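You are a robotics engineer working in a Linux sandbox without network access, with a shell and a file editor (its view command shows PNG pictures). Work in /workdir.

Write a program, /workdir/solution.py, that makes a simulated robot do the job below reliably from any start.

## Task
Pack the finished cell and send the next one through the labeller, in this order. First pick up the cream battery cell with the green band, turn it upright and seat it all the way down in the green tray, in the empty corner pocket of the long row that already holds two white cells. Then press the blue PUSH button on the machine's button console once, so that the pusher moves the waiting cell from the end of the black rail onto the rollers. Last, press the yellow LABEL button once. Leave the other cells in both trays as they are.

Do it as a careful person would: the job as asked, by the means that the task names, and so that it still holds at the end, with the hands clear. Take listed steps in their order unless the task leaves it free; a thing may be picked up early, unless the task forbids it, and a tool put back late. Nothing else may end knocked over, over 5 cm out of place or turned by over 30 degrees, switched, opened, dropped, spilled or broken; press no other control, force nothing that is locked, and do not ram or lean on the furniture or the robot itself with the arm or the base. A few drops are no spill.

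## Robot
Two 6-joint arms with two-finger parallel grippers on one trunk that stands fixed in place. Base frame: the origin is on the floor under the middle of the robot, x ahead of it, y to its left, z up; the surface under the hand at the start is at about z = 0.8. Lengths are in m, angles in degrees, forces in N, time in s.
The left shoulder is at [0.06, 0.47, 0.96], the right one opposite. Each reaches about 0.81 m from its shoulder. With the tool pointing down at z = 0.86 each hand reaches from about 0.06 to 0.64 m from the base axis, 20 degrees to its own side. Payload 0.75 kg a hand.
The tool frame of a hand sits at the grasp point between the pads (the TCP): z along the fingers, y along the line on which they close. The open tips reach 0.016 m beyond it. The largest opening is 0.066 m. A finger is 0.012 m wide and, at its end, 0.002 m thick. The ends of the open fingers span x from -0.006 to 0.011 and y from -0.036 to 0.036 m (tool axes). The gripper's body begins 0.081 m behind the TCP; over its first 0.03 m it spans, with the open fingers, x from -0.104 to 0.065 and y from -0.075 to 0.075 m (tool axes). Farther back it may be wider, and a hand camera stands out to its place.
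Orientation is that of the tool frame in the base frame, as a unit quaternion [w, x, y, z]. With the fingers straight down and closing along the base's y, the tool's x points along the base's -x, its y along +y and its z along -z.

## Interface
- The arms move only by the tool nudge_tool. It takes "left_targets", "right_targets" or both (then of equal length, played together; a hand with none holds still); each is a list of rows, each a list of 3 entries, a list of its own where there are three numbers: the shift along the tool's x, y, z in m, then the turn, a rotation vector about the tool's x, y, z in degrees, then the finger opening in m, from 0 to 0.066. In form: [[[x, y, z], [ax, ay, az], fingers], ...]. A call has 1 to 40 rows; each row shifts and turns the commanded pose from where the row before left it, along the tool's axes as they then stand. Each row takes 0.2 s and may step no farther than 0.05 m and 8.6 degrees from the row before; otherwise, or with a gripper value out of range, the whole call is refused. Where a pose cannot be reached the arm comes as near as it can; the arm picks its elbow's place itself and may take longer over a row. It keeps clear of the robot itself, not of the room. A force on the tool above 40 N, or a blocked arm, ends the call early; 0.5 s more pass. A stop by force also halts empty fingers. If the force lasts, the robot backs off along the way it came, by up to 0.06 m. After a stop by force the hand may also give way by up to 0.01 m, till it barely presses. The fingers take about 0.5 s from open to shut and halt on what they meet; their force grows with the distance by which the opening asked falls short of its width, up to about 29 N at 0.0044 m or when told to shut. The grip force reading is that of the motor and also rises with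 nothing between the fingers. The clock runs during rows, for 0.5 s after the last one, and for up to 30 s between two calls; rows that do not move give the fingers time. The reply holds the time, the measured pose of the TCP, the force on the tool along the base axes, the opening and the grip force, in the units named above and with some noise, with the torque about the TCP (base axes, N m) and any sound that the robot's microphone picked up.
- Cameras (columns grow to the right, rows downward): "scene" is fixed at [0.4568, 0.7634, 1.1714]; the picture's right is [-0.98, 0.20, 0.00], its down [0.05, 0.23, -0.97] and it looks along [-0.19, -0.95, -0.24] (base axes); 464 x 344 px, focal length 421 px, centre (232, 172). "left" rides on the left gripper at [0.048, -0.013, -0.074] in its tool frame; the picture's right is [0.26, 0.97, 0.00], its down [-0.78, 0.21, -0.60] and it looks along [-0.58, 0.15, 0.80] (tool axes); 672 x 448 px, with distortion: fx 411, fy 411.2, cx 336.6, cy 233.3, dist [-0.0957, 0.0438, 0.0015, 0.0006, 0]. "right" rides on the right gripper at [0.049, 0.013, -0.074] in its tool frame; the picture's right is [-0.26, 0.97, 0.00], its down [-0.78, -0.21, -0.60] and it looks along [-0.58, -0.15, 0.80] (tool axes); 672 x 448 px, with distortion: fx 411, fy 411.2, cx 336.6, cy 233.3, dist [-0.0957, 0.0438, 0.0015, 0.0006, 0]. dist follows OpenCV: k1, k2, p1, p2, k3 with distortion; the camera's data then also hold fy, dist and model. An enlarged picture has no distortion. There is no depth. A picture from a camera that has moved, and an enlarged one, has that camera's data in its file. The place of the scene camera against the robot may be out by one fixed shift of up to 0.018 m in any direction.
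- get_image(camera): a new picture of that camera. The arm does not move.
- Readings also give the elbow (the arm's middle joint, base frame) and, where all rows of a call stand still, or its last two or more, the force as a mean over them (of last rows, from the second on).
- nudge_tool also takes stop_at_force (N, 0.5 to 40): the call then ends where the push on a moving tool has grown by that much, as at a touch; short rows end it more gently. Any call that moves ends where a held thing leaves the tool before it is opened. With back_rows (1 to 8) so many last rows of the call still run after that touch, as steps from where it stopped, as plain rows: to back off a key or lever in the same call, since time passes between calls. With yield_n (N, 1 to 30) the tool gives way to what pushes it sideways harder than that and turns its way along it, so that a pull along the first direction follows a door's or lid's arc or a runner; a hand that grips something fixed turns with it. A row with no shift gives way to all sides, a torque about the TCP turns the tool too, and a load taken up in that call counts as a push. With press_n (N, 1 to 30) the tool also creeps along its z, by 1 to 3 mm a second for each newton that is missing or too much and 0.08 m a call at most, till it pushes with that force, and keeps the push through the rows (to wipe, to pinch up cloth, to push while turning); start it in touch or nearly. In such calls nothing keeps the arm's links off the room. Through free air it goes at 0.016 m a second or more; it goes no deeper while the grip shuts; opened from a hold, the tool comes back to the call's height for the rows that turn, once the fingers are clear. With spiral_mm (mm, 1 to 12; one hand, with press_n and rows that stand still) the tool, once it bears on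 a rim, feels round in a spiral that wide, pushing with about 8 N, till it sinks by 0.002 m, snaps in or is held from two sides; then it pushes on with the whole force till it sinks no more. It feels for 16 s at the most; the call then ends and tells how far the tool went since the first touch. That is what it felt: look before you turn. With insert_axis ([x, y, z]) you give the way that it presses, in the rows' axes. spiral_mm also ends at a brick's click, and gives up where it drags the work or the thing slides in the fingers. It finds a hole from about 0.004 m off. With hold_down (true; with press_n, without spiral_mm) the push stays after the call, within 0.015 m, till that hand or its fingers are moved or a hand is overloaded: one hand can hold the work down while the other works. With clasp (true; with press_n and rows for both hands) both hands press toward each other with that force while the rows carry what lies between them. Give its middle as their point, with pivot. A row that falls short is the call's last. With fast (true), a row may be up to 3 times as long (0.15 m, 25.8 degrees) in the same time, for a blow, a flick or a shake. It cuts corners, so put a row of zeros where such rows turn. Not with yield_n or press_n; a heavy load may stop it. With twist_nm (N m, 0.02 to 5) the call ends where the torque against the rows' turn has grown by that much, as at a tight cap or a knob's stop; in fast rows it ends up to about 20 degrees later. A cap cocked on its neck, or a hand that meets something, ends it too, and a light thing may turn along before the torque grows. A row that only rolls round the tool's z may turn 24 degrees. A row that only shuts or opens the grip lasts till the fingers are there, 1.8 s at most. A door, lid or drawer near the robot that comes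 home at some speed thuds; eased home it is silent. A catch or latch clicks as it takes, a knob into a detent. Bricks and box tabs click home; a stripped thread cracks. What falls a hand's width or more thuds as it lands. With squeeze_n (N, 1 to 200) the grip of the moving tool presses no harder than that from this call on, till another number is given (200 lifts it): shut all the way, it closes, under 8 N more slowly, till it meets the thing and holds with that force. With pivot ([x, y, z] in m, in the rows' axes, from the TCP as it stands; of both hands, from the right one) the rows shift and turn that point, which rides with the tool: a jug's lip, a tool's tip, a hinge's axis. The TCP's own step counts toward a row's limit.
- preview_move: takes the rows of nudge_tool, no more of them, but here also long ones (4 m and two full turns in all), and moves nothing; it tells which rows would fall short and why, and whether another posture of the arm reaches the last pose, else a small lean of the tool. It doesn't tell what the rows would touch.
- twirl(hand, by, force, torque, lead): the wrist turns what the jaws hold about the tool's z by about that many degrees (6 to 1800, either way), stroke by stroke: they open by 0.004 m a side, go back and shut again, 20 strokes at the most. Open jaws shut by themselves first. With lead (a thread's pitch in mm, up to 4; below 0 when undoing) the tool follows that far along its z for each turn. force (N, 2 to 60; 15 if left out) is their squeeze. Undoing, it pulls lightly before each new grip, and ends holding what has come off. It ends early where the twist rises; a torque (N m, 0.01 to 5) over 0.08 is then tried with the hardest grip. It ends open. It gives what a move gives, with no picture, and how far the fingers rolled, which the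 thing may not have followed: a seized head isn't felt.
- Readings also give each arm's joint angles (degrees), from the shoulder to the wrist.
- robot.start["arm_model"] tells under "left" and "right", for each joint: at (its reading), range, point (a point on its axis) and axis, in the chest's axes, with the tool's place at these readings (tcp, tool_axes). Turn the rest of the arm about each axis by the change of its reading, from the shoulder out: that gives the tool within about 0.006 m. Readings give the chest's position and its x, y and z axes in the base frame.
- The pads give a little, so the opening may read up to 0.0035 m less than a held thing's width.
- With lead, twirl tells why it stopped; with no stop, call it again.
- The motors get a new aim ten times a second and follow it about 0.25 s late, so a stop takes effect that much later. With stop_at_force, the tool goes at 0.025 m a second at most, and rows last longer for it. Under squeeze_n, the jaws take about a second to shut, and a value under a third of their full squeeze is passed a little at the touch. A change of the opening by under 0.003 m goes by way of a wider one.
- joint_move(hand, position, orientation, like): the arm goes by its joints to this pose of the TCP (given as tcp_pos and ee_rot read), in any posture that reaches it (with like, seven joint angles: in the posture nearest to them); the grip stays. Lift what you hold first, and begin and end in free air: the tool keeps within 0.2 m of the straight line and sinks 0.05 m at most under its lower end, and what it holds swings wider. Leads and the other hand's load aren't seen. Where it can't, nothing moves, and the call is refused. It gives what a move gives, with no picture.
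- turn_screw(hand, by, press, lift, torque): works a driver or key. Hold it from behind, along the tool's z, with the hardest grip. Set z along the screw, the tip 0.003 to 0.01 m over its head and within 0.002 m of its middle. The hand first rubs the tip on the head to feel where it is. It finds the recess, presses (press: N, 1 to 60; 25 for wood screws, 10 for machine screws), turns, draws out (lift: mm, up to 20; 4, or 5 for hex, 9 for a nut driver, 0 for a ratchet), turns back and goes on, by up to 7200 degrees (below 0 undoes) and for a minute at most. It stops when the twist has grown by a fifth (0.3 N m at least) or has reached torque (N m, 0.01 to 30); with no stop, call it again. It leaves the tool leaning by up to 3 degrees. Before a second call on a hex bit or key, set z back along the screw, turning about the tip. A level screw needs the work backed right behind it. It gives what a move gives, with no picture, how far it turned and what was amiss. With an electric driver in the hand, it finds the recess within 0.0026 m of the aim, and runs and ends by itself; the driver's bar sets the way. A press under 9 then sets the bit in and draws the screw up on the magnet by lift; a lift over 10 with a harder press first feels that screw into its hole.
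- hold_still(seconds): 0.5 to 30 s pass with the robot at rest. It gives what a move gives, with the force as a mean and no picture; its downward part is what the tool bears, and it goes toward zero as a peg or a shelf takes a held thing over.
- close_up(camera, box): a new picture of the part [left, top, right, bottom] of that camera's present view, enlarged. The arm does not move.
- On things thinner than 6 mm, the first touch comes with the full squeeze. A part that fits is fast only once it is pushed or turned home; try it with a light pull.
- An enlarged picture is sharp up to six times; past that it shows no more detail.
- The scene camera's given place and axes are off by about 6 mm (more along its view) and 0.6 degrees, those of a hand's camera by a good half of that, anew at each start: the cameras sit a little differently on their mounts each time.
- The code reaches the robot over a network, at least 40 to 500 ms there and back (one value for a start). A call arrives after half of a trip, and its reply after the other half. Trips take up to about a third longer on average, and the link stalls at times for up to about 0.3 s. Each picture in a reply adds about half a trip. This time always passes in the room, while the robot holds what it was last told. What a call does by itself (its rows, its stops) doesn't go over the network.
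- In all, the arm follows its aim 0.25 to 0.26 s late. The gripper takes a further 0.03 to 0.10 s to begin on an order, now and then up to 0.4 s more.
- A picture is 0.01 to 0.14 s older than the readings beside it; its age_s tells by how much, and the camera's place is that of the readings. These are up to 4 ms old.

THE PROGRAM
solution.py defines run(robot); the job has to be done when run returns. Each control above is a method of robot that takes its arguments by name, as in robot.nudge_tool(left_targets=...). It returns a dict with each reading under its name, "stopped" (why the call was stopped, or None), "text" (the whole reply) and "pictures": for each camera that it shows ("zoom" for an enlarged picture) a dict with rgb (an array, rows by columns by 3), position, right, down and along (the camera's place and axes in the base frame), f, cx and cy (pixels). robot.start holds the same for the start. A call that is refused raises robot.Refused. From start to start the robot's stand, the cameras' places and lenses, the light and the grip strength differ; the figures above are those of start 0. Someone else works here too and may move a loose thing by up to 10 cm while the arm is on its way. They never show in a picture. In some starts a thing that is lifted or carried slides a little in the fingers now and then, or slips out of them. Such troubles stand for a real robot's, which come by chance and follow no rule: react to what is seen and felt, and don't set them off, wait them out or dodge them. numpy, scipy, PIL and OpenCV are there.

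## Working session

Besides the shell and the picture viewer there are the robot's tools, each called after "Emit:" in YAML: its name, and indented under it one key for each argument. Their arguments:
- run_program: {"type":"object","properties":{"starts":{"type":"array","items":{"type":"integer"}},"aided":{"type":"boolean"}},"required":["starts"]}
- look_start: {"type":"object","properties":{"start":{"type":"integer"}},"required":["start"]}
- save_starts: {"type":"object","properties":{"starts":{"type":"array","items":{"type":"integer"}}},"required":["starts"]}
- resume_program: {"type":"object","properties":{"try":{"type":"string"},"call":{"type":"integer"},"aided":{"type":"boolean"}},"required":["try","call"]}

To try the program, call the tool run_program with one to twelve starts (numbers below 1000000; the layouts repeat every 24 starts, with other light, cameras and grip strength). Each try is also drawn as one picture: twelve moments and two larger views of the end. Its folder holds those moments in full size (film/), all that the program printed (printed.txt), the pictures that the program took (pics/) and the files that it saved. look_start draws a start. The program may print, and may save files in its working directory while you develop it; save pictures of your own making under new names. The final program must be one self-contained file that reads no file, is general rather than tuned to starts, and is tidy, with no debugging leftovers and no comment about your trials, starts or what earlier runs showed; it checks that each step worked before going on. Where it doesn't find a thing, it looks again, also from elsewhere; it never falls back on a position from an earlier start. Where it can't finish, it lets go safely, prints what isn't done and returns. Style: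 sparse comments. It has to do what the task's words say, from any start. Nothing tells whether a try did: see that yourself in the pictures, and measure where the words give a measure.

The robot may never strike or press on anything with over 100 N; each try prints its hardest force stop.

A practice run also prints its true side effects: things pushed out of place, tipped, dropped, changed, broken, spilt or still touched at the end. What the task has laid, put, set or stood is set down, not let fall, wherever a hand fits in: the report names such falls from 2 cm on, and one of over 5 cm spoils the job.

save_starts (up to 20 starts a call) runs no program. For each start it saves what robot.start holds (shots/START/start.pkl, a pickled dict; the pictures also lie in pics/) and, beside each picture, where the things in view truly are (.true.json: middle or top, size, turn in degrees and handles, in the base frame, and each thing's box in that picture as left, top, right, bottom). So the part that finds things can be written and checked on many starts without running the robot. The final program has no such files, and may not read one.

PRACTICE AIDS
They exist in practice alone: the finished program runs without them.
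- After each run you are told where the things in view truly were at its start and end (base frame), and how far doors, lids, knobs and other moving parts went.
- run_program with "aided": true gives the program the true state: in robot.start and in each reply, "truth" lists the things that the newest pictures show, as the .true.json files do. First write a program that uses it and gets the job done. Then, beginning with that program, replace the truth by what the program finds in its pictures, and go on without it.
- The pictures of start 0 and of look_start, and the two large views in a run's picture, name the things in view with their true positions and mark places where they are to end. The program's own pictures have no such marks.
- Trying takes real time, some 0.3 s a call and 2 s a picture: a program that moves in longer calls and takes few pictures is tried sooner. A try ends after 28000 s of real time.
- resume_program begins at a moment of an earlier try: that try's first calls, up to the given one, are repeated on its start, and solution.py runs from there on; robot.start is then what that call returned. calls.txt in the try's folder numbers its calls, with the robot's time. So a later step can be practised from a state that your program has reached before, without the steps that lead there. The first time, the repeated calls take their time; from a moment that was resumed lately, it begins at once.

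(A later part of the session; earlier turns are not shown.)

```bash
cd /workdir && ls && cat build.sh && wc -l src/* && cat src/j_job.py
```

```text
build.sh
dev
lst.py
mont.py
pics
runs
shots
solution.py
src
start0
#!/bin/bash
cat src/[a-z]_*.py "$@" > solution.py
python3 -c "import runpy; assert 'run' in runpy.run_path('solution.py')" && (python3 -m pyflakes solution.py 2>/dev/null; wc -l solution.py)
   88 src/a_geom.py
  226 src/b_arm.py
   71 src/c_view.py
  138 src/d_tray.py
   84 src/e_calib.py
  158 src/f_cell.py
   41 src/g_console.py
   97 src/h_room.py
  108 src/i_plan.py
  353 src/j_job.py
 1364 total


# ---------------------------------------------------------------- the job

HOVER = 0.014
SURVEY = [(40, 18, 0.32), (180, -45, 0.25), (80, 18, 0.28), (-90, -50, 0.25)]  # the right arm's azimuth, tilt, distance
SEARCH = [(40, 10, 0.3), (180, -35, 0.3), (60, 30, 0.3), (-90, -35, 0.3), (0, 20, 0.3), (130, -10, 0.25)]
SWEEP = [np.array([x, y, TABLE]) for x in (0.35, 0.48) for y in (0.08, -0.08, 0.24, -0.24, 0.4, -0.4)]


class Job:
    def __init__(self, robot):
        self.robot = robot
        self.arms = [Arm(robot, "left"), Arm(robot, "right")]
        self.calibration = Calibration(self.arms)
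        self.tray = self.console = self.cell = self.held = self.pocket = None
        self.filled = np.zeros(len(POCKETS), bool)
        self.seated = False

    def room(self):
        room = Room(self.tray, self.filled, self.console)
        if self.seated:
            room.add(self.cell, (-CELL_R, -CELL_R, 0), (CELL_R, CELL_R, CELL_L))
        return room

    def go(self, arm, goal):
        """Take an empty hand to a posture, with the other one parked. False if it does not get there."""
        for other in self.arms:
            if other is not arm:
                self.park(other)
        room = self.room()
        path = room.route(arm, arm.q, goal, arm.grip)
        if path is None:
            legs = room.route(arm, arm.q, PARK, arm.grip), room.route(arm, PARK, goal, arm.grip)
            path = legs[0] + legs[1] if all(legs) else None
        try:
            if path:
                arm.follow(path, speed=0.6)
        except Stopped:
            arm.rise(0.03)
            return False
        return bool(path)

    def park(self, arm):
        for _ in range(4):
            if arm.parked:
                return
            if path := self.room().route(arm, arm.q, PARK, arm.grip):
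                with contextlib.suppress(Stopped):
                    return arm.follow(path, speed=0.6, free=False)
            arm.rise(0.03)
        raise Failed(f"the {arm.side} arm has no clear way back")

    def look_from(self, arm, target, azimuth, tilt, distance):
        """A picture of the target, or None if the arm cannot get there. Notes the console in passing."""
        pose = camera_at(arm, target, arm.sign * azimuth, tilt, distance)
        if self.room().comfort(arm, [pose], OPEN) < 0.3 or not self.go(arm, arm.ik(pose)):
            return None
        view = arm.look()
        if self.console is None:
            self.note_console(view)
        return view

    def look_around(self, spots, each=2):
        """Pictures of these spots and then of the whole bench, from several sides."""
        for spot in list(spots) + SWEEP:
            arms = sorted(self.arms, key=lambda arm: np.linalg.norm(arm.pose[:3, 3] - spot))
            views = (self.look_from(arm, spot, *how) for arm in arms for how in SEARCH)
            yield from itertools.islice(filter(None, views), each)

    def note_console(self, view):
        console = find_console(view)
        if console is not None:
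            self.console = console
        return console is not None

    def note_cell(self, view):
        cell = find_resting_cell(view, self.tray)
        if cell is not None:
            self.cell = cell
        return cell is not None

    def survey(self):
        """Find the tray and the console, and calibrate both arms on the tray."""
        start = [View(pic) for pic in self.robot.start["pictures"].values()]
        patches = [view.on_plane(blob, TABLE + TRAY_TOP) for view in start for blob in blobs(greenness(view)[1], 300)[:2]]
        hints = [np.median(p, 0) for p in patches if 0.02 < p.std(0).max() < 0.07]
        for arm in self.arms:
            self.park(arm)
        pictures, sightings = {arm: [] for arm in self.arms}, {arm: [] for arm in self.arms}
        for spot, arm in itertools.product(hints + SWEEP, self.arms):
            if len(sightings[arm]) >= 2 and arm in self.calibration.fingers:
                continue
            for how in SURVEY:
                view = self.look_from(arm, spot if self.tray is None else self.tray[:3, 3], *how)
                if view is None:
                    continue
                pictures[arm].append(view)
                if len(pictures[arm]) > 1 and (fingers := find_fingers(pictures[arm], arm.mount)):
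                    self.calibration.fingers[arm] = fingers
                if (seen := find_tray(view, self.filled)) is not None:
                    sightings[arm].append((view, self.calibration.add_tray(arm, view, seen)))
                    self.tray = self.calibration.tray
        if not all(sightings.values()):
            raise Failed("the green tray was not found")
        self.filled = filled_pockets(sum(sightings.values(), []))
        self.pocket = goal_pocket(self.filled)
        views = [arm.placed(view) for arm in self.arms for view in pictures[arm]]
        if not any(map(self.note_console, itertools.chain(views, self.look_around([])))):
            raise Failed("the console was not found")
        any(map(self.note_cell, views + start))

    def find_tray_again(self, view):
        """Follow the tray to where this picture shows it."""
        seen = confirm_tray(view, self.tray, self.filled)
        if seen is None and (seen := find_tray(view, self.filled)) is not None:
            seen = max((seen, seen @ frame(rz(180))), key=lambda T: (view.pose @ T)[:3, 0] @ self.tray[:3, 0])
        if seen is not None:
            now = view.pose @ seen
            rim = apply(now, self.pocket)
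            self.tray = frame(rz(heading(now[:, 0])), rim) @ frame(pos=-self.pocket)
        return seen is not None

    def find_cell(self):
        near = (arm.look() for arm in self.arms if not arm.parked)
        for view in itertools.chain(near, self.look_around([] if self.cell is None else [middle(self.cell)], each=3)):
            self.find_tray_again(view)
            if self.note_cell(view):
                return
        raise Failed("the cream cell was not found")

    def pick(self, arm, held, azimuth):
        """Close in on the cell, looking at each step. False if it is no longer where it was."""
        grasp = as_resting(self.cell, azimuth) @ inv(held)
        if not self.go(arm, arm.ik(backed_off(grasp))):
            return False
        for share, leeway in ((0.35, 0.015), (0, 0.008), (0, 0.006)):
            found = self.note_cell(arm.look()) and not self.is_seated()
            before, grasp = grasp, as_resting(self.cell, azimuth) @ inv(held)
            if not found or np.linalg.norm((grasp - before)[:3, 3]) > leeway or angle(grasp[:3, 1], before[:3, 1]) > 12:
                arm.line(backed_off(before), speed=0.2)
                return False
            if share or np.linalg.norm((grasp - arm.pose)[:3, 3]) > 0.005:
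                arm.line(backed_off(grasp, share), speed=0.15)
            arm.settle(backed_off(grasp, share)[:3, 3])
        arm.set_grip(0.03)
        arm.set_grip(0.0)
        self.held = held
        self.check_grip(arm)
        arm.line(shifted(arm.pose, (0.015 + max(self.tray[2, 3] - lowest(self.cell), 0) * self.in_tray()) * UP), speed=0.15)
        self.check_grip(arm)
        return True

    def in_tray(self):
        return bool((abs(apply(inv(self.tray), middle(self.cell))[:2]) < TRAY_HALF).all())

    def check_grip(self, arm):
        if abs(arm.width - 2 * CELL_R) > 0.005:
            raise Stopped("the cell is not between the fingers")

    def gauge(self, arm):
        """Measure how the cell sits in the fingers; the picture is returned."""
        self.check_grip(arm)
        view = arm.look()
        held = find_held_cell(view, arm.mount)
        if held is not None:
            self.held = held
        return view

    def let_go(self, arm):
        self.cell, self.held = arm.pose @ self.held, None
        arm.set_grip(RELEASE)
        arm.line(backed_off(arm.pose), speed=0.15)
        arm.set_grip(OPEN)

    def lay_down(self, arm, holds):
        laying = best_laying(self.room(), arm, arm.pose, self.held, holds)
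        if laying is None:
            raise Failed("there is no free place to lay the cell")
        _, place, path = laying
        arm.follow(path)
        self.check_grip(arm)
        arm.approach(middle(self.held), middle(place) + 0.004 * UP)
        arm.touch_down(middle(self.held), middle(place))
        self.let_go(arm)

    def bring(self, arm):
        """Hold the cell upright over the pocket, as one picture shows both. False if this grasp will not do."""
        azimuth = None
        for _ in range(6):
            rim = apply(self.tray, self.pocket)
            if azimuth is None:
                azimuth = best_seating(self.room(), arm, self.held, self.tray, self.pocket)[1]
            if azimuth is None:
                return False
            goal = frame(rz(azimuth), rim + HOVER * UP) @ inv(self.held)
            if row_size(arm.pose, goal) < 0.6:
                arm.line(goal, speed=0.15)
            elif path := self.room().carry(arm, arm.pose, goal, self.held):
                arm.follow(path)
            else:
                return False
            if not self.find_tray_again(self.gauge(arm)):
                self.back_away(arm)
            cell = arm.pose @ self.held
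            off = np.linalg.norm(cell[:3, 3] - apply(self.tray, self.pocket) - HOVER * UP)
            if off < 0.005 and angle(cell[:3, 2], UP) < 2:
                return True
            if off > 0.015 or angle(cell[:3, 2], UP) > 5:
                azimuth = None
        return False

    def back_away(self, arm):
        """Look for the tray from farther off, with the cell in the hand."""
        start = arm.pose
        for shift in ((0.04, 0, -0.04), (0.07, 0.05, -0.06), (0.07, -0.05, -0.06), (0.12, 0, -0.08)):
            pose = start @ frame(pos=shift)
            if self.room().comfort(arm, [pose], 2 * CELL_R) > 0:
                arm.line(pose, speed=0.3)
                if self.find_tray_again(self.gauge(arm)):
                    return
        raise Failed("the green tray is no longer to be seen")

    def feel_in(self, arm, rim):
        """Set the foot down short of the pocket's middle and slide it outward, pressing lightly, until it drops in."""
        foot, outward = self.held[:3, 3], arm.outward(rim)
        arm.approach(foot, rim - 0.001 * outward + 0.003 * UP)
        for along in np.linspace(-0.001, 0.0025, 7):
            arm.step_down(foot, rim + along * outward, 0, push=0.45)
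            if apply(arm.pose, foot)[2] < rim[2] - 0.003:
                arm.touch_down(foot, rim - POCKET_DEPTH * UP)
                return

    def seat(self, arm):
        """Put the held cell into its pocket and let go. False if it would not go in."""
        for aside in (0, 0, 0.001, -0.001, 0, 0.002, -0.002):
            if not self.bring(arm):
                return False
            rim = apply(self.tray, self.pocket)
            self.feel_in(arm, rim + aside * np.cross(UP, arm.outward(rim)))
            self.find_tray_again(self.gauge(arm))
            height = apply(arm.pose, self.held[:3, 3])[2] - self.tray[2, 3]
            if height < 0.004 - POCKET_DEPTH:
                self.let_go(arm)
                return True
            arm.rise(HOVER - height)
        return False

    def is_seated(self):
        foot = as_resting(self.cell, 0)[:3, 3] - apply(self.tray, self.pocket - POCKET_DEPTH * UP)
        return self.cell[2, 2] > 0.98 and np.linalg.norm(foot) < 0.009

    def recover(self, arm):
        """After a stop: keep what is still held, else open and rise."""
        if self.held is not None and abs(arm.width - 2 * CELL_R) > 0.005:
            self.cell, self.held = arm.pose @ self.held, None
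        if self.held is None:
            arm.set_grip(OPEN)
        arm.rise(0.03)

    def pack(self):
        arm, fresh = None, self.cell is not None
        for _ in range(12):
            try:
                holds = seating_holds(self.room(), self.arms, self.tray, self.pocket)
                if not holds:
                    raise Failed("the pocket is out of reach")
                if self.held is None:
                    if not fresh:
                        self.find_cell()
                    fresh = False
                    if self.is_seated():
                        self.seated = True
                        return
                    plan = best_grasp(self.room(), self.cell, holds)
                    _, arm, held, azimuth = plan or self.turning_grasp()
                    if not self.pick(arm, held, azimuth):
                        continue
                    if plan is None:
                        self.lay_down(arm, holds)
                        continue
                self.gauge(arm)
                if not self.seat(arm):
                    self.lay_down(arm, holds)
            except Stopped:
                for each in self.arms:
                    if each is arm or not each.parked:
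                        self.recover(each)
        raise Failed("the cell would not go into its pocket")

    def turning_grasp(self):
        """Any grasp from above, for a cell that has to be laid elsewhere first."""
        holds = [(-0.01 * abs(lean) - 0.002 * flip, arm, hold(lean, CELL_L / 2, flip))
                 for arm in self.arms for lean in (0, 15, -15, 30, -30, 45, -45) for flip in (0, 180)]
        plan = best_grasp(self.room(), self.cell, holds)
        if plan is None:
            raise Failed("the cell lies where no hand can take it")
        return plan

    def aim_and_poke(self, arm, R, button):
        """Bring the shut fingers just above a button and push it, if it is to be seen there from close by."""
        expected = apply(self.console, BUTTONS[button])
        if not self.go(arm, arm.ik(pressing_pose(R, expected + 0.04 * UP))):
            return
        arm.line(pressing_pose(R, expected + 0.022 * UP), speed=0.2)
        for spot in button_spots(arm.look())[button]:
            if np.linalg.norm(spot - expected) < 0.015:
                stroke = -0.01 * UP - 0.0015 * arm.outward(spot)
                ready = pressing_pose(R, spot + 0.0015 * arm.outward(spot) - stroke)[:3, 3]
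                arm.settle(ready + 0.012 * UP)
                arm.approach(np.zeros(3), ready)
                return arm.poke(TIP, stroke)

    def press(self, button):
        """Press a button once; only a stroke that gave no click is repeated."""
        for _ in range(4):
            arm, R = best_pressing(self.room(), self.arms, self.console)
            clicks = arm.clicks
            arm.set_grip(0.0)
            with contextlib.suppress(Stopped):
                self.aim_and_poke(arm, R, button)
            arm.rise(0.02)
            if arm.clicks > clicks:
                self.robot.hold_still(seconds=4)
                return
            arm.set_grip(OPEN)
            any(map(self.note_console, self.look_around([self.console[:3, 3]])))
        raise Failed("the button did not click")

    def withdraw(self):
        """Put down whatever is still held and take both hands out of the way."""
        for arm in self.arms:
            if self.held is not None and arm.grip == 0:
                self.lay_down(arm, [])
            self.park(arm)


def run(robot):
    job = Job(robot)
    steps = {"find the tray and the console": job.survey,
             "seat the cream cell in the green tray": job.pack,
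             "press PUSH": lambda: job.press(PUSH),
             "press LABEL": lambda: job.press(LABEL)}
    try:
        for name in list(steps):
            steps[name]()
            del steps[name]
    except (Failed, Stopped, robot.Refused) as trouble:
        print(f"Not done: {'; '.join(steps)} ({trouble}).")
    try:
        job.withdraw()
    except (Failed, Stopped, robot.Refused) as trouble:
        print(f"Not done: take the hands clear ({trouble}).")
```

```bash
cd /workdir && cat src/a_geom.py src/b_arm.py
```

```text
"""Seat the labelled cell in the green tray, then press PUSH and LABEL."""
import contextlib
import functools
import itertools

import cv2
import numpy as np
from scipy import ndimage
from scipy.optimize import least_squares
from scipy.spatial.transform import Rotation

TABLE = 0.800
CELL_R, CELL_L = 0.0105, 0.070
TRAY_HALF, TRAY_TOP = np.array([0.041, 0.079]), 0.026
POCKET_R, POCKET_DEPTH = 0.012, 0.023
SEAT = TABLE + TRAY_TOP - POCKET_DEPTH
POCKETS = np.array([[x, y, 0.0] for x in (-0.019, 0.019) for y in (-0.057, -0.019, 0.019, 0.057)])
UP = np.array([0.0, 0.0, 1.0])


class Failed(Exception):
    pass


# ---------------------------------------------------------------- geometry

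def unit(v):
    return v / np.linalg.norm(v, axis=-1, keepdims=True)


def ry(deg):
    c, s = np.cos(np.radians(deg)), np.sin(np.radians(deg))
    return np.array([[c, 0, s], [0, 1, 0], [-s, 0, c]])


def rz(deg):
    c, s = np.cos(np.radians(deg)), np.sin(np.radians(deg))
    return np.array([[c, -s, 0], [s, c, 0], [0, 0, 1]])


def frame(rot=np.eye(3), pos=(0, 0, 0)):
    T = np.eye(4)
    T[:3, :3], T[:3, 3] = rot, pos
    return T


def inv(T):
    return frame(T[:3, :3].T, -T[:3, :3].T @ T[:3, 3])


def apply(T, pts):
    return np.asarray(pts) @ T[:3, :3].T + T[:3, 3]


def twist(v):
    return frame(cv2.Rodrigues(np.asarray(v[3:], float))[0], v[:3])


def rotvec(R):
    return Rotation.from_matrix(R[:3, :3]).as_rotvec()


def shifted(T, d):
    return frame(T[:3, :3], T[:3, 3] + d)


def heading(v):
    return np.degrees(np.arctan2(v[1], v[0]))


def angle(a, b):
    return np.degrees(np.arccos(np.clip(unit(a) @ unit(b), -1, 1)))


def ring(n):
    a = np.arange(n) * 2 * np.pi / n
    return np.c_[np.cos(a), np.sin(a), np.zeros(n)]


def lattice(low, high, step=0.02):
    counts = 1 + np.ceil(np.subtract(high, low) / step).astype(int)
    return np.array(list(itertools.product(*map(np.linspace, low, high, counts))))


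def hand_rot(azimuth, tilt):
    """Fingers leaning from straight down toward the azimuth; the camera is above them if tilt < 0."""
    return rz(azimuth) @ ry(180 - tilt)


# ---------------------------------------------------------------- one arm

OPEN = 0.066
PARK = np.array([40.0, -25, 100, 0, 105, 40])
SHOULDER = np.eye(6)[1]


class Stopped(Exception):
    pass


def row_size(A, B):
    """The step between two poses, as a share of the longest row."""
    turn = np.degrees(np.arccos(min((np.trace(A[:3, :3].T @ B[:3, :3]) - 1) / 2, 1)))
    return max(np.linalg.norm(B[:3, 3] - A[:3, 3]) / 0.05, turn / 8.6)


def refined(path, step):
    parts = [np.linspace(a, b, 2 + int(abs(b - a).max() / step))[:-1] for a, b in itertools.pairwise(path)]
    return np.vstack(parts + [path[-1]])


class Arm:
    """Joint-space control of one arm. `q` holds the true angles: the motors' plus the calibrated offsets."""

    def __init__(self, robot, side):
        self.robot, self.side, self.sign = robot, side, 1 if side == "right" else -1
        model = robot.start["arm_model"][side]
        points = np.array(model["point"])
        self.shoulder = points[1] + robot.start["chest position"]
        self.upper, self.fore, self.hand = np.linalg.norm(
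            [points[3] - points[1], points[5] - points[3], model["tcp"] - points[5]], axis=1)
        upper = rz(-self.sign * model["at"][0]) @ (points[3] - points[1])
        self.crook = np.degrees(np.arctan2(upper[0], upper[2])) - model["at"][1]
        self.limits = np.delete(model["range"], 2, 0)
        self.offsets, self.mount_error, self.clicks = np.zeros(6), np.zeros(6), 0
        self.read(robot.start)
        self.rest()
        self.grip = OPEN
        self.given_mount = inv(self.fk(self.motors)) @ View(robot.start["pictures"][side]).pose

    def fk(self, q):
        s = self.sign
        base = rz(s * q[0])
        fore = base @ ry(q[1] + q[2])
        R = fore @ rz(s * q[3]) @ ry(q[4]) @ rz(s * q[5])
        upper = base @ ry(q[1] + self.crook)
        return frame(R, self.shoulder + self.upper * upper[:, 2] + self.fore * fore[:, 2] + self.hand * R[:, 2])

    def ik(self, T):
        """The posture for a pose, elbow up and wrist bent forward; out of reach, that of the stretched arm."""
        w = T[:3, 3] - self.hand * T[:3, 2] - self.shoulder
        d, a, b = np.linalg.norm(w), self.upper, self.fore
        inner = np.degrees(np.arccos(np.clip([(a * a + d * d - b * b) / (2 * a * d),
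                                              (b * b + d * d - a * a) / (2 * b * d)], -1, 1)))
        slope = np.degrees(np.arccos(w[2] / d))
        lift = slope - inner[0] - self.crook
        M = (rz(heading(w)) @ ry(slope + inner[1])).T @ T[:3, :3]
        s = self.sign
        return np.array([s * heading(w), lift, slope + inner[1] - lift, s * heading(M[:2, 2]), angle(M[:, 2], UP),
                         s * heading([-M[2, 0], M[2, 1]])])

    def slack(self, q):
        """Degrees left to the joint limits, to a stretched arm and to a straight or folded wrist."""
        m = q - self.offsets
        return min((m - self.limits[:, 0]).min(), (self.limits[:, 1] - m).min(),
                   (m[2] - 24) / 2, m[4] - 10, 114 - m[4])

    @property
    def q(self):
        return self.motors + self.offsets

    @property
    def pose(self):
        return self.fk(self.q)

    @property
    def mount(self):
        return self.given_mount @ twist(self.mount_error)

    @property
    def parked(self):
        return abs(self.q - PARK).max() < 10

    def read(self, reply):
        w, x, y, z = reply[self.side + "_ee_rot"]
        self.motors = self.ik(frame(Rotation.from_quat([x, y, z, w]).as_matrix(), reply[self.side + "_tcp_pos"]))
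        self.width, self.reply = reply[self.side + "_grip_width"], reply
        self.clicks += str(reply.get("heard")).count("click")

    def rest(self):
        """Take the measured pose for the commanded one, as the robot does after a stop."""
        self.aim, self.command, self.trim = self.motors.copy(), self.fk(self.motors), np.zeros((2, 6))

    def row_to(self, aim):
        """The next row. The robot rounds rows, so what is lost is carried over."""
        step = inv(self.command) @ self.fk(aim)
        shift, turn = step[:3, 3].round(4), np.degrees(rotvec(step)).round(2)
        self.aim, self.command = aim, self.command @ twist(np.r_[shift, np.radians(turn)])
        return [shift.tolist(), turn.tolist(), self.grip]

    def send(self, aims):
        """Play joint aims as rows."""
        aims = [q for a, b in zip([self.aim] + aims, aims)
                for q in np.linspace(a, b, 2 + int(row_size(self.fk(a), self.fk(b)) / 0.8))[1:]]
        for i in range(0, len(aims), 40):
            rows = [self.row_to(aim) for aim in aims[i:i + 40]]
            self.read(self.robot.nudge_tool(**{self.side + "_targets": rows}))
            if self.reply["stopped"] or abs(self.aim - self.motors).max() > 7:
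                self.rest()
                raise Stopped(self.reply["stopped"] or f"the {self.side} arm did not get there")

    def lead(self, q, way):
        """Degrees by which the aims must run ahead of joints that turn this way, against friction and weight."""
        reach = self.upper * ry(q[1] + self.crook)[0, 2] + self.fore * ry(q[1] + q[2])[0, 2]
        forth = np.array([0.12, 1.2 - 1.3 * reach, 0.4, 0.15, 0.15, 0.15])
        back = np.array([-0.12, 0.9 - 5.0 * reach, -0.45, -0.25, -0.25, -0.15])
        return np.where(way > 0, forth + self.trim[0], back + self.trim[1])

    def follow(self, path, speed=0.4, free=True):
        """Ease through true joint postures. In free air, learn from where the joints come to rest."""
        fine = refined([self.q] + list(path), 1.0) - self.offsets
        poses = [self.fk(q) for q in fine]
        size = np.cumsum([0] + [row_size(a, b) + 1e-6 for a, b in itertools.pairwise(poses)])
        n = 2 + int(1.2 * size[-1] / speed + min(3 * np.sqrt(size[-1] / speed), 5))
        t = np.arange(n) + 0.5
        t = np.cumsum(np.sin(np.minimum(np.minimum(t, n - t) / 7, 1) * np.pi / 2))
        rows = np.array([np.interp(t / t[-1] * size[-1], size, fine[:, j]) for j in range(6)]).T
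        aims, way, turned = [], np.zeros(6), fine[0]
        for i, q in enumerate(rows):
            ahead = rows[min(i + 1, n - 1)] - turned
            way = np.where(abs(ahead) > 0.03, np.sign(ahead), way)
            turned = np.where((q - turned) * way > 0, q, turned)
            aims.append(np.where(way == 0, self.aim, q + self.lead(q, way)))
        self.send(aims)
        if free:
            gain = 0.9 if size[-1] < 0.3 else 0.5
            self.trim += gain * np.clip(fine[-1] - self.motors, -0.6, 0.6) * [way > 0, way < 0]
            self.trim = np.clip(self.trim, -1.5, 1.5)

    def solved(self, q, point, goal, joints):
        """The posture near q that brings a point of the tool to the goal by these three joints."""
        steps = np.eye(6)[joints]
        for _ in range(3):
            here = apply(self.fk(q), point)
            J = np.array([apply(self.fk(q + step), point) - here for step in steps]).T
            q = q + np.linalg.solve(J, goal - here) @ steps
        return q

    def nudged(self, shift, point=(0, 0, 0)):
        """The posture that shifts a point of the tool a little; the wrist only keeps it level on the way down."""
        q = self.ik(shifted(self.pose, min(shift[2], 0) * UP))
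        return self.solved(q, point, apply(self.pose, point) + shift, [0, 1, 2])

    def outward(self, spot):
        return unit((spot - self.shoulder) * [1, 1, 0])

    def settle(self, goal):
        for _ in range(6):
            miss = goal - self.pose[:3, 3]
            if np.linalg.norm(miss) < 0.002:
                break
            self.follow([self.nudged(miss)], speed=0.15)

    def step_down(self, point, spot, drop, push=0.0):
        """Lower a point of the tool over a spot, the shoulder pressing by `push` degrees more; how far it sank."""
        before = apply(self.pose, point)
        aside = 0.7 * (spot - before)[:2]
        aside *= 0.002 / max(np.linalg.norm(aside), 0.002)
        self.follow([self.nudged(np.r_[aside, -drop], point) + push * SHOULDER], speed=0.08, free=not push)
        return before[2] - apply(self.pose, point)[2]

    def approach(self, point, spot):
        """Come down on a spot in free air. Small steps that never reverse the shoulder are the most exact."""
        for _ in range(16):
            if apply(self.pose, point)[2] < spot[2] + 0.001:
                break
            self.step_down(point, spot, 0.002)

    def touch_down(self, point, spot):
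        """Go on down until the point bears lightly on something or is well below the spot."""
        while self.step_down(point, spot, 0.003, push=0.3) > 0.001 and apply(self.pose, point)[2] > spot[2] - 0.004:
            pass

    def line(self, goal, **how):
        """Move the tool along a straight line."""
        start = self.pose
        turn, shift = rotvec(inv(start) @ goal), goal[:3, 3] - start[:3, 3]
        shares = np.linspace(0, 1, 2 + int(3 * row_size(start, goal)))[1:]
        path = [self.ik(shifted(start @ twist(np.r_[0, 0, 0, turn * t]), shift * t)) for t in shares]
        if min(map(self.slack, path)) < min(self.slack(self.q), 0) - 3:
            raise Stopped(f"the {self.side} arm cannot reach that far")
        self.follow(path, **how)

    def rise(self, height):
        """Go straight up. Friction alone can set off the force stop, so a stop here does not end it."""
        top = shifted(self.pose, height * UP)
        for _ in range(3):
            with contextlib.suppress(Stopped):
                return self.line(top, speed=0.15, free=False)

    def poke(self, point, shift):
        """Push a point of the tool through the shift and twice as far again, then lift it off at once.

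        The shoulder stays at rest during the push, as its jerky start would make a button bounce."""
        turn = self.solved(self.q, point, apply(self.pose, point) + shift, [2, 3, 4]) - self.q
        end = self.motors + 3 * turn
        end = np.where(abs(turn) > 0.05, end + self.lead(end, turn), self.aim)
        with contextlib.suppress(Stopped):
            self.send(list(np.linspace(self.aim, end, 6)[1:] - 0.3 * SHOULDER))
        self.send([self.motors - 4.5 * SHOULDER])

    def set_grip(self, width):
        self.grip = width
        self.send([self.aim] * 4)

    def look(self):
        """A picture from the hand camera, with the calibrated pose."""
        view = View(self.robot.get_image(camera=self.side)["pictures"][self.side])
        view.motors = self.motors = self.ik(view.pose @ inv(self.given_mount))
        return self.placed(view)

    def placed(self, view):
        view.pose = self.fk(view.motors + self.offsets) @ self.mount
        return view
```

```bash
cd /workdir && cat src/c_view.py src/d_tray.py src/e_calib.py
```

```text
# ---------------------------------------------------------------- pictures

class View:
    """A picture with its camera; `pose` maps camera to base frame."""

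    def __init__(self, pic):
        rgb = cv2.GaussianBlur(np.asarray(pic["rgb"], np.float32), (0, 0), 0.8)
        few = rgb[::4, ::4].reshape(-1, 3)
        grey = few[(few.min(1) > 0.75 * few.max(1)) & (few.max(1) > 80) & (few.max(1) < 245)]
        self.rgb = rgb / np.median(grey / grey.mean(1, keepdims=True), 0) if len(grey) > 100 else rgb
        self.h, self.w = self.rgb.shape[:2]
        self.K = np.array([[pic["f"], 0, pic["cx"]], [0, pic.get("fy", pic["f"]), pic["cy"]], [0, 0, 1]], float)
        self.dist = np.array(pic.get("dist", np.zeros(5)), float)
        axes = Rotation.from_matrix(np.c_[pic["right"], pic["down"], pic["along"]]).as_matrix()
        self.pose = frame(axes, pic["position"])

    def pixels(self, pts):
        """Pixels of points given in the camera's frame."""
        z = np.maximum(pts[..., 2], 1e-3)
        x, y = np.clip(pts[..., 0] / z, -3, 3), np.clip(pts[..., 1] / z, -3, 3)
        k1, k2, p1, p2 = self.dist[:4]
        r2 = x * x + y * y
        k = 1 + k1 * r2 + k2 * r2 * r2
        u = x * k + 2 * p1 * x * y + p2 * (r2 + 2 * x * x)
        v = y * k + 2 * p2 * x * y + p1 * (r2 + 2 * y * y)
        return np.stack([u * self.K[0, 0] + self.K[0, 2], v * self.K[1, 1] + self.K[1, 2]], -1)

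    def project(self, pts):
        return self.pixels(apply(inv(self.pose), pts))

    def rays(self, px):
        xy = cv2.undistortPoints(np.asarray(px, float).reshape(-1, 1, 2), self.K, self.dist)[:, 0]
        return unit(np.c_[xy, np.ones(len(xy))])

    def on_plane(self, px, z):
        d = self.rays(px) @ self.pose[:3, :3].T
        return self.pose[:3, 3] + d * ((z - self.pose[2, 3]) / np.minimum(d[:, 2:], -1e-3))

    def outline(self, pts, along, out):
        """Pixels and outward normals of edge points that run along and face out as given (camera frame)."""
        px = self.pixels(pts)
        normal = unit((self.pixels(pts + 1e-4 * along) - px)[:, ::-1] * [1, -1] + 1e-12)
        return px, normal * np.sign((normal * (self.pixels(pts + 1e-4 * out) - px)).sum(1))[:, None]

    def inside(self, px, margin=2):
        return (px >= margin).all(-1) & (px[..., 0] < self.w - margin) & (px[..., 1] < self.h - margin)


def sample(img, px):
    if img.ndim == 3:
        return np.stack([sample(img[..., c], px) for c in range(img.shape[2])], -1)
    return ndimage.map_coordinates(img, [px[..., 1], px[..., 0]], output=np.float32, order=1, mode="nearest")


def blobs(mask, least):
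    """Pixel lists of the connected regions, largest first."""
    n, labels, stats, _ = cv2.connectedComponentsWithStats(mask.astype(np.uint8))
    order = sorted((i for i in range(1, n) if stats[i, 4] >= least), key=lambda i: -stats[i, 4])
    return [np.argwhere(labels == i)[:, ::-1].astype(float) for i in order[:12]]


def falling_edges(img, px, normal, reach):
    """Offset and size of the steepest fall of img along each normal."""
    t = np.arange(-reach - 1, reach + 1.01, 0.5)
    prof = sample(img, px[:, None] + normal[:, None] * t[:, None])
    fall = prof[:, :-4] - prof[:, 4:]
    k = np.clip((fall * (1 - 0.4 * (t[2:-2] / reach) ** 2)).argmax(1), 1, fall.shape[1] - 2)
    a, b, c = (fall[np.arange(len(k)), k + j] for j in (-1, 0, 1))
    return t[k + 2] + 0.5 * np.clip(0.5 * (a - c) / np.minimum(a - 2 * b + c, -1e-6), -1, 1), b


# ---------------------------------------------------------------- the green tray

def tray_edges():
    """Points on the edges of the tray's top, each with the way off the top."""
    pts, out = [], []
    for c in POCKETS:
        pts.append(c + POCKET_R * ring(28))
        out.append(-ring(28))
    for axis, sign in itertools.product((0, 1), (-1, 1)):
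        t = np.arange(-TRAY_HALF[1 - axis] + 0.004, TRAY_HALF[1 - axis] - 0.003, 0.003)
        side, way = np.zeros((len(t), 3)), np.zeros((len(t), 3))
        side[:, axis], side[:, 1 - axis], way[:, axis] = sign * TRAY_HALF[axis], t, sign
        pts.append(side)
        out.append(way)
    return np.vstack(pts), np.vstack(out)


def greenness(view):
    r, g, b = np.moveaxis(view.rgb, -1, 0)
    amount = g - (r + b) / 2
    return amount, (g - r > 0.22 * g + 4) & (g - b > 0.12 * g + 2) & (b > 0.75 * r)


def guess_trays(view):
    """Rough frames of the tray's top, from matching its plan to the picture seen from above."""
    amount, green = greenness(view)
    found = blobs(green, 300)
    if not found:
        return []
    level = np.percentile(amount[found[0][:, 1].astype(int), found[0][:, 0].astype(int)], 70)
    centre = np.median(view.on_plane(found[0][::5], TABLE + TRAY_TOP), 0)
    step, n, m = 0.002, 85, 45
    gx, gy = np.meshgrid(np.arange(-n, n + 1) * step, np.arange(-n, n + 1) * step)
    tx, ty = (a[n - m:n + m + 1, n - m:n + m + 1] for a in (gx, gy))
    top = (abs(tx) < TRAY_HALF[0]) & (abs(ty) < TRAY_HALF[1])
    hole = np.min([np.hypot(tx - c[0], ty - c[1]) for c in POCKETS], 0) < POCKET_R
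    plan = np.where(top, np.where(hole, -2.0, 1.0), -1.0).astype(np.float32)
    plan = plan[:, m - 28:m + 29].copy()
    face = np.clip((amount / level - 0.55) / 0.3, 0, 1) * green
    seen = (face - 0.35 * ((view.rgb.max(-1) > 90) | green) * (1 - face)).astype(np.float32)
    best = []
    for yaw, dz in itertools.product(range(-90, 90, 5), (-0.02, 0, 0.02)):
        mid = view.pose[:3, 3] + (centre - view.pose[:3, 3]) * (1 + dz / (centre[2] - view.pose[2, 3]))
        px = view.project(np.stack([gx, gy, 0 * gx], -1) @ rz(yaw).T + mid).astype(np.float32)
        score = cv2.matchTemplate(cv2.remap(seen, px, None, cv2.INTER_LINEAR), plan, cv2.TM_CCORR)
        _, peak, _, (i, j) = cv2.minMaxLoc(score)
        best.append((peak, frame(rz(yaw), mid + rz(yaw) @ [(i + 28 - n) * step, (j + m - n) * step, 0])))
    best.sort(key=lambda b: -b[0])
    return [T for _, T in best[:4]]


def fit_tray(view, guess, doubt):
    """The tray's top in the camera's frame, and how many edge points bear it out. `doubt` is that of its level."""
    amount, green = greenness(view)
    pts, out = tray_edges()
    near_green = cv2.dilate(green.astype(np.float32), np.ones((3, 3)))
    start = T = inv(view.pose) @ guess
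    level = np.percentile(amount[green], 70) if green.any() else np.inf
    for reach in (14, 8, 5, 3, 2):
        px, normal = view.outline(apply(T, pts), np.cross(UP, out) @ T[:3, :3].T, out @ T[:3, :3].T)
        offset, fall = falling_edges(amount, px, normal, reach)
        hit = px + normal * offset[:, None]
        ok = view.inside(hit, 4) & (fall > 0.07 * level) & (sample(amount, hit - 3 * normal) > 0.5 * level)
        rim = np.arange(len(pts)) < 28 * len(POCKETS)
        ok &= ~rim | (sample(near_green, hit + 3 * normal) > 0.5) | (sample(view.rgb[..., 1], hit + 3 * normal) < 60)
        if ok.sum() < 40:
            return None, 0

        def misfit(v):
            moved = T @ twist(v)
            err = ((view.pixels(apply(moved, pts[ok])) - hit[ok]) * normal[ok]).sum(1)
            drift = inv(start) @ moved
            return np.r_[err, drift[:3, 3] / [0.02, 0.02, doubt / 3], drift[[2, 2, 1], [0, 1, 0]] / [doubt, doubt, 0.06]]

        fit = least_squares(misfit, np.zeros(6), loss="cauchy", f_scale=max(0.5, reach / 5),
                            x_scale=[0.001] * 3 + [0.01] * 3, max_nfev=15)
        T = T @ twist(fit.x)
    return T, int((abs(fit.fun[:-6]) < 1.0).sum())


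def behind_cells(eye, pts, radius):
    """Which points of the tray's top a cell in each pocket would hide."""
    ray = ((eye - pts) * (CELL_L - POCKET_DEPTH) / eye[2])[:, None, :2]
    to = (POCKETS - pts[:, None])[..., :2]
    along = np.clip((to * ray).sum(-1) / (ray * ray + 1e-12).sum(-1), 0, 1)
    return np.linalg.norm(to - along[..., None] * ray, axis=-1) < radius


def stray_green(view, seen, filled):
    """The share of green at the tray that this place of it does not account for."""
    back, stray, total = inv(seen), 0, 0
    for blob in blobs(cv2.erode(greenness(view)[1].astype(np.uint8), np.ones((3, 3))), 100):
        ray = view.rays(blob[::7]) @ back[:3, :3].T
        ray /= np.maximum(-ray[:, 2:], 1e-3)
        pts = back[:3, 3] + ray * (back[2, 3] + np.linspace(0, TRAY_TOP, 9))[:, None, None]
        fits = (abs(pts[..., :2]) < TRAY_HALF + 0.002).all(-1).any(0)
        if fits.any():
            fits &= ~behind_cells(back[:3, 3], pts[0], CELL_R - 0.002)[:, filled].any(1)
            stray, total = stray + (~fits).sum(), total + len(fits)
    return stray / total if total else 1.0


def find_tray(view, filled):
    """The tray's top in the camera's frame, or None."""
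    fits = [fit_tray(view, guess, 0.06) for guess in guess_trays(view)]
    for seen, support in sorted(fits, key=lambda fit: -fit[1]):
        if support > 110 and min(stray_green(view, seen @ frame(rz(a)), filled) for a in (0, 180)) < 0.03:
            return seen
    return None


def confirm_tray(view, tray, filled):
    """The tray's top in the camera's frame if it is about where expected, be it half hidden; else None."""
    seen, support = fit_tray(view, tray, 0.003)
    return seen if support > 60 and stray_green(view, seen, filled) < 0.03 else None


def filled_pockets(sightings):
    """Which pockets hold cells, from what hides the tray's top in several views."""
    pts = lattice((*(0.003 - TRAY_HALF), 0), (*(TRAY_HALF - 0.003), 0), 0.003)
    choices = np.array(list(itertools.product((False, True), repeat=len(POCKETS))))
    misfit = 0
    for view, seen in sightings:
        px = view.pixels(apply(seen, pts))
        green = sample(greenness(view)[1].astype(np.float32), px) > 0.5
        light = ~green & (sample(view.rgb.min(-1), px) > 75)
        hidden = behind_cells(inv(seen)[:3, 3], pts, CELL_R) @ choices.T
        misfit = misfit + np.where(hidden, green[:, None], light[:, None])[view.inside(px)].sum(0)
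    return choices[misfit.argmin()]


def goal_pocket(filled):
    """The empty corner pocket of the long row that holds two cells, in the tray's frame."""
    ends = [POCKETS[row + k] for row in (0, 4) for k in (0, 3) if filled[row:row + 4].sum() == 2 and not filled[row + k]]
    if len(ends) != 1:
        raise Failed("no row of the green tray shows two cells and one empty corner pocket")
    return ends[0]

# ---------------------------------------------------------------- calibration

def finger_outline(width):
    """Points on the outline of both fingertips in the tool frame, with the way along the outline."""
    edges = np.array([[[12.3, 12.0, -4.0], [8.3, 2.9, 16.0]],
                      [[8.3, 0.4, 16.0], [-1.6, 0.4, 16.0]],
                      [[-1.6, 0.4, 16.0], [-12.1, 3.3, -14.0]]]) / 1000 + [0, width / 2, 0]
    t = np.linspace(0.15, 0.85, 8)[:, None]
    pts, ways = [], []
    for side in (-1, 1):
        for a, b in edges * [1, side, 1]:
            pts.append(a + (b - a) * t)
            ways.append(np.tile(-side * unit(b - a), (len(t), 1)))
    return np.vstack(pts), np.vstack(ways)


def find_fingers(views, mount):
    """Edge pixels and normals of the open fingertips, which stay dark in all pictures of one hand."""
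    view, img = views[0], np.max([v.rgb.mean(-1) for v in views], 0)
    pts, ways = finger_outline(OPEN)
    local = apply(inv(mount), pts)
    normal = unit((view.pixels(apply(inv(mount), pts + 1e-4 * ways)) - view.pixels(local))[:, ::-1] * [1, -1])
    grid = np.array(list(itertools.product(np.arange(-12, 12.1, 1.0) / 1000, repeat=3)))
    px = view.pixels(local + grid[:, None])
    light = np.minimum(img, 130)
    px = px[(sample(light, px + 3 * normal) - sample(light, px - 3 * normal)).sum(1).argmax()]
    offset, fall = falling_edges(-img, px, normal, 5)
    ok = fall > 25
    return (view, pts[ok], (px + normal * offset[:, None])[ok], normal[ok]) if ok.sum() > 28 else None


class Calibration:
    """Joint offsets and camera mounts that make all sightings of the tray and the fingertips agree."""

    SIGHT = np.r_[0.0007, 0.0007, 0.0009, np.radians([0.35, 0.35, 0.25])]
    PRIOR = np.r_[1.2, 1.0, 1.2, 2.5, 2.0, 2.5, [0.004] * 3, np.radians([0.3] * 3)]

    def __init__(self, arms):
        self.arms, self.sightings, self.fingers = arms, [], {}
        self.places, self.cost = [], 0.0

    @property
    def tray(self):
        x, y, yaw = self.places[-1]
        return frame(rz(yaw), (x, y, TABLE + TRAY_TOP))

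    def misfit(self, x, sightings):
        errors = {arm: x[12 * i:12 * i + 12] for i, arm in enumerate(self.arms)}
        mounts = {arm: arm.given_mount @ twist(e[6:]) for arm, e in errors.items()}
        places = x[12 * len(self.arms):].reshape(-1, 3)
        out = [e / self.PRIOR for e in errors.values()]
        for arm, motors, seen, k in sightings:
            place = frame(rz(places[k, 2]), (*places[k, :2], TABLE + TRAY_TOP))
            E = inv(place) @ arm.fk(motors + errors[arm][:6]) @ mounts[arm] @ seen
            out.append(np.r_[E[:3, 3], E[[2, 0, 1], [1, 2, 0]]] / self.SIGHT)
        for arm, (view, pts, hit, normal) in self.fingers.items():
            err = ((view.pixels(apply(inv(mounts[arm]), pts)) - hit) * normal).sum(1)
            out.append(np.arcsinh(err) / 2.5)
        return np.concatenate(out)

    def solve(self, sightings, places):
        x = np.concatenate([np.r_[a.offsets, a.mount_error] for a in self.arms] + list(places))
        scale = np.r_[np.tile(self.PRIOR, len(self.arms)), np.tile([0.01, 0.01, 2], len(places))]
        return least_squares(self.misfit, x, args=(sightings,), x_scale=scale, max_nfev=8)

    def adopt(self, fit):
        for i, arm in enumerate(self.arms):
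            arm.offsets, arm.mount_error = fit.x[12 * i:12 * i + 6], fit.x[12 * i + 6:12 * i + 12]
        self.places, self.cost = list(fit.x[12 * len(self.arms):].reshape(-1, 3)), fit.cost

    def add_tray(self, arm, view, seen):
        """Take in a sighting; one that does not fit the last place of the tray gives it a new place."""
        now = view.pose @ seen
        if self.places and now[:3, 0] @ self.tray[:3, 0] < 0:
            seen, now = seen @ frame(rz(180)), now @ frame(rz(180))
        sightings = self.sightings + [(arm, view.motors, seen, len(self.places) - 1)]
        fit = self.solve(sightings, self.places) if self.places else None
        if fit is None or fit.cost > self.cost + 25:
            sightings[-1] = (arm, view.motors, seen, len(self.places))
            fit = self.solve(sightings, self.places + [np.r_[now[:2, 3], heading(now[:, 0])]])
        self.sightings = sightings
        self.adopt(fit)
        return seen
```

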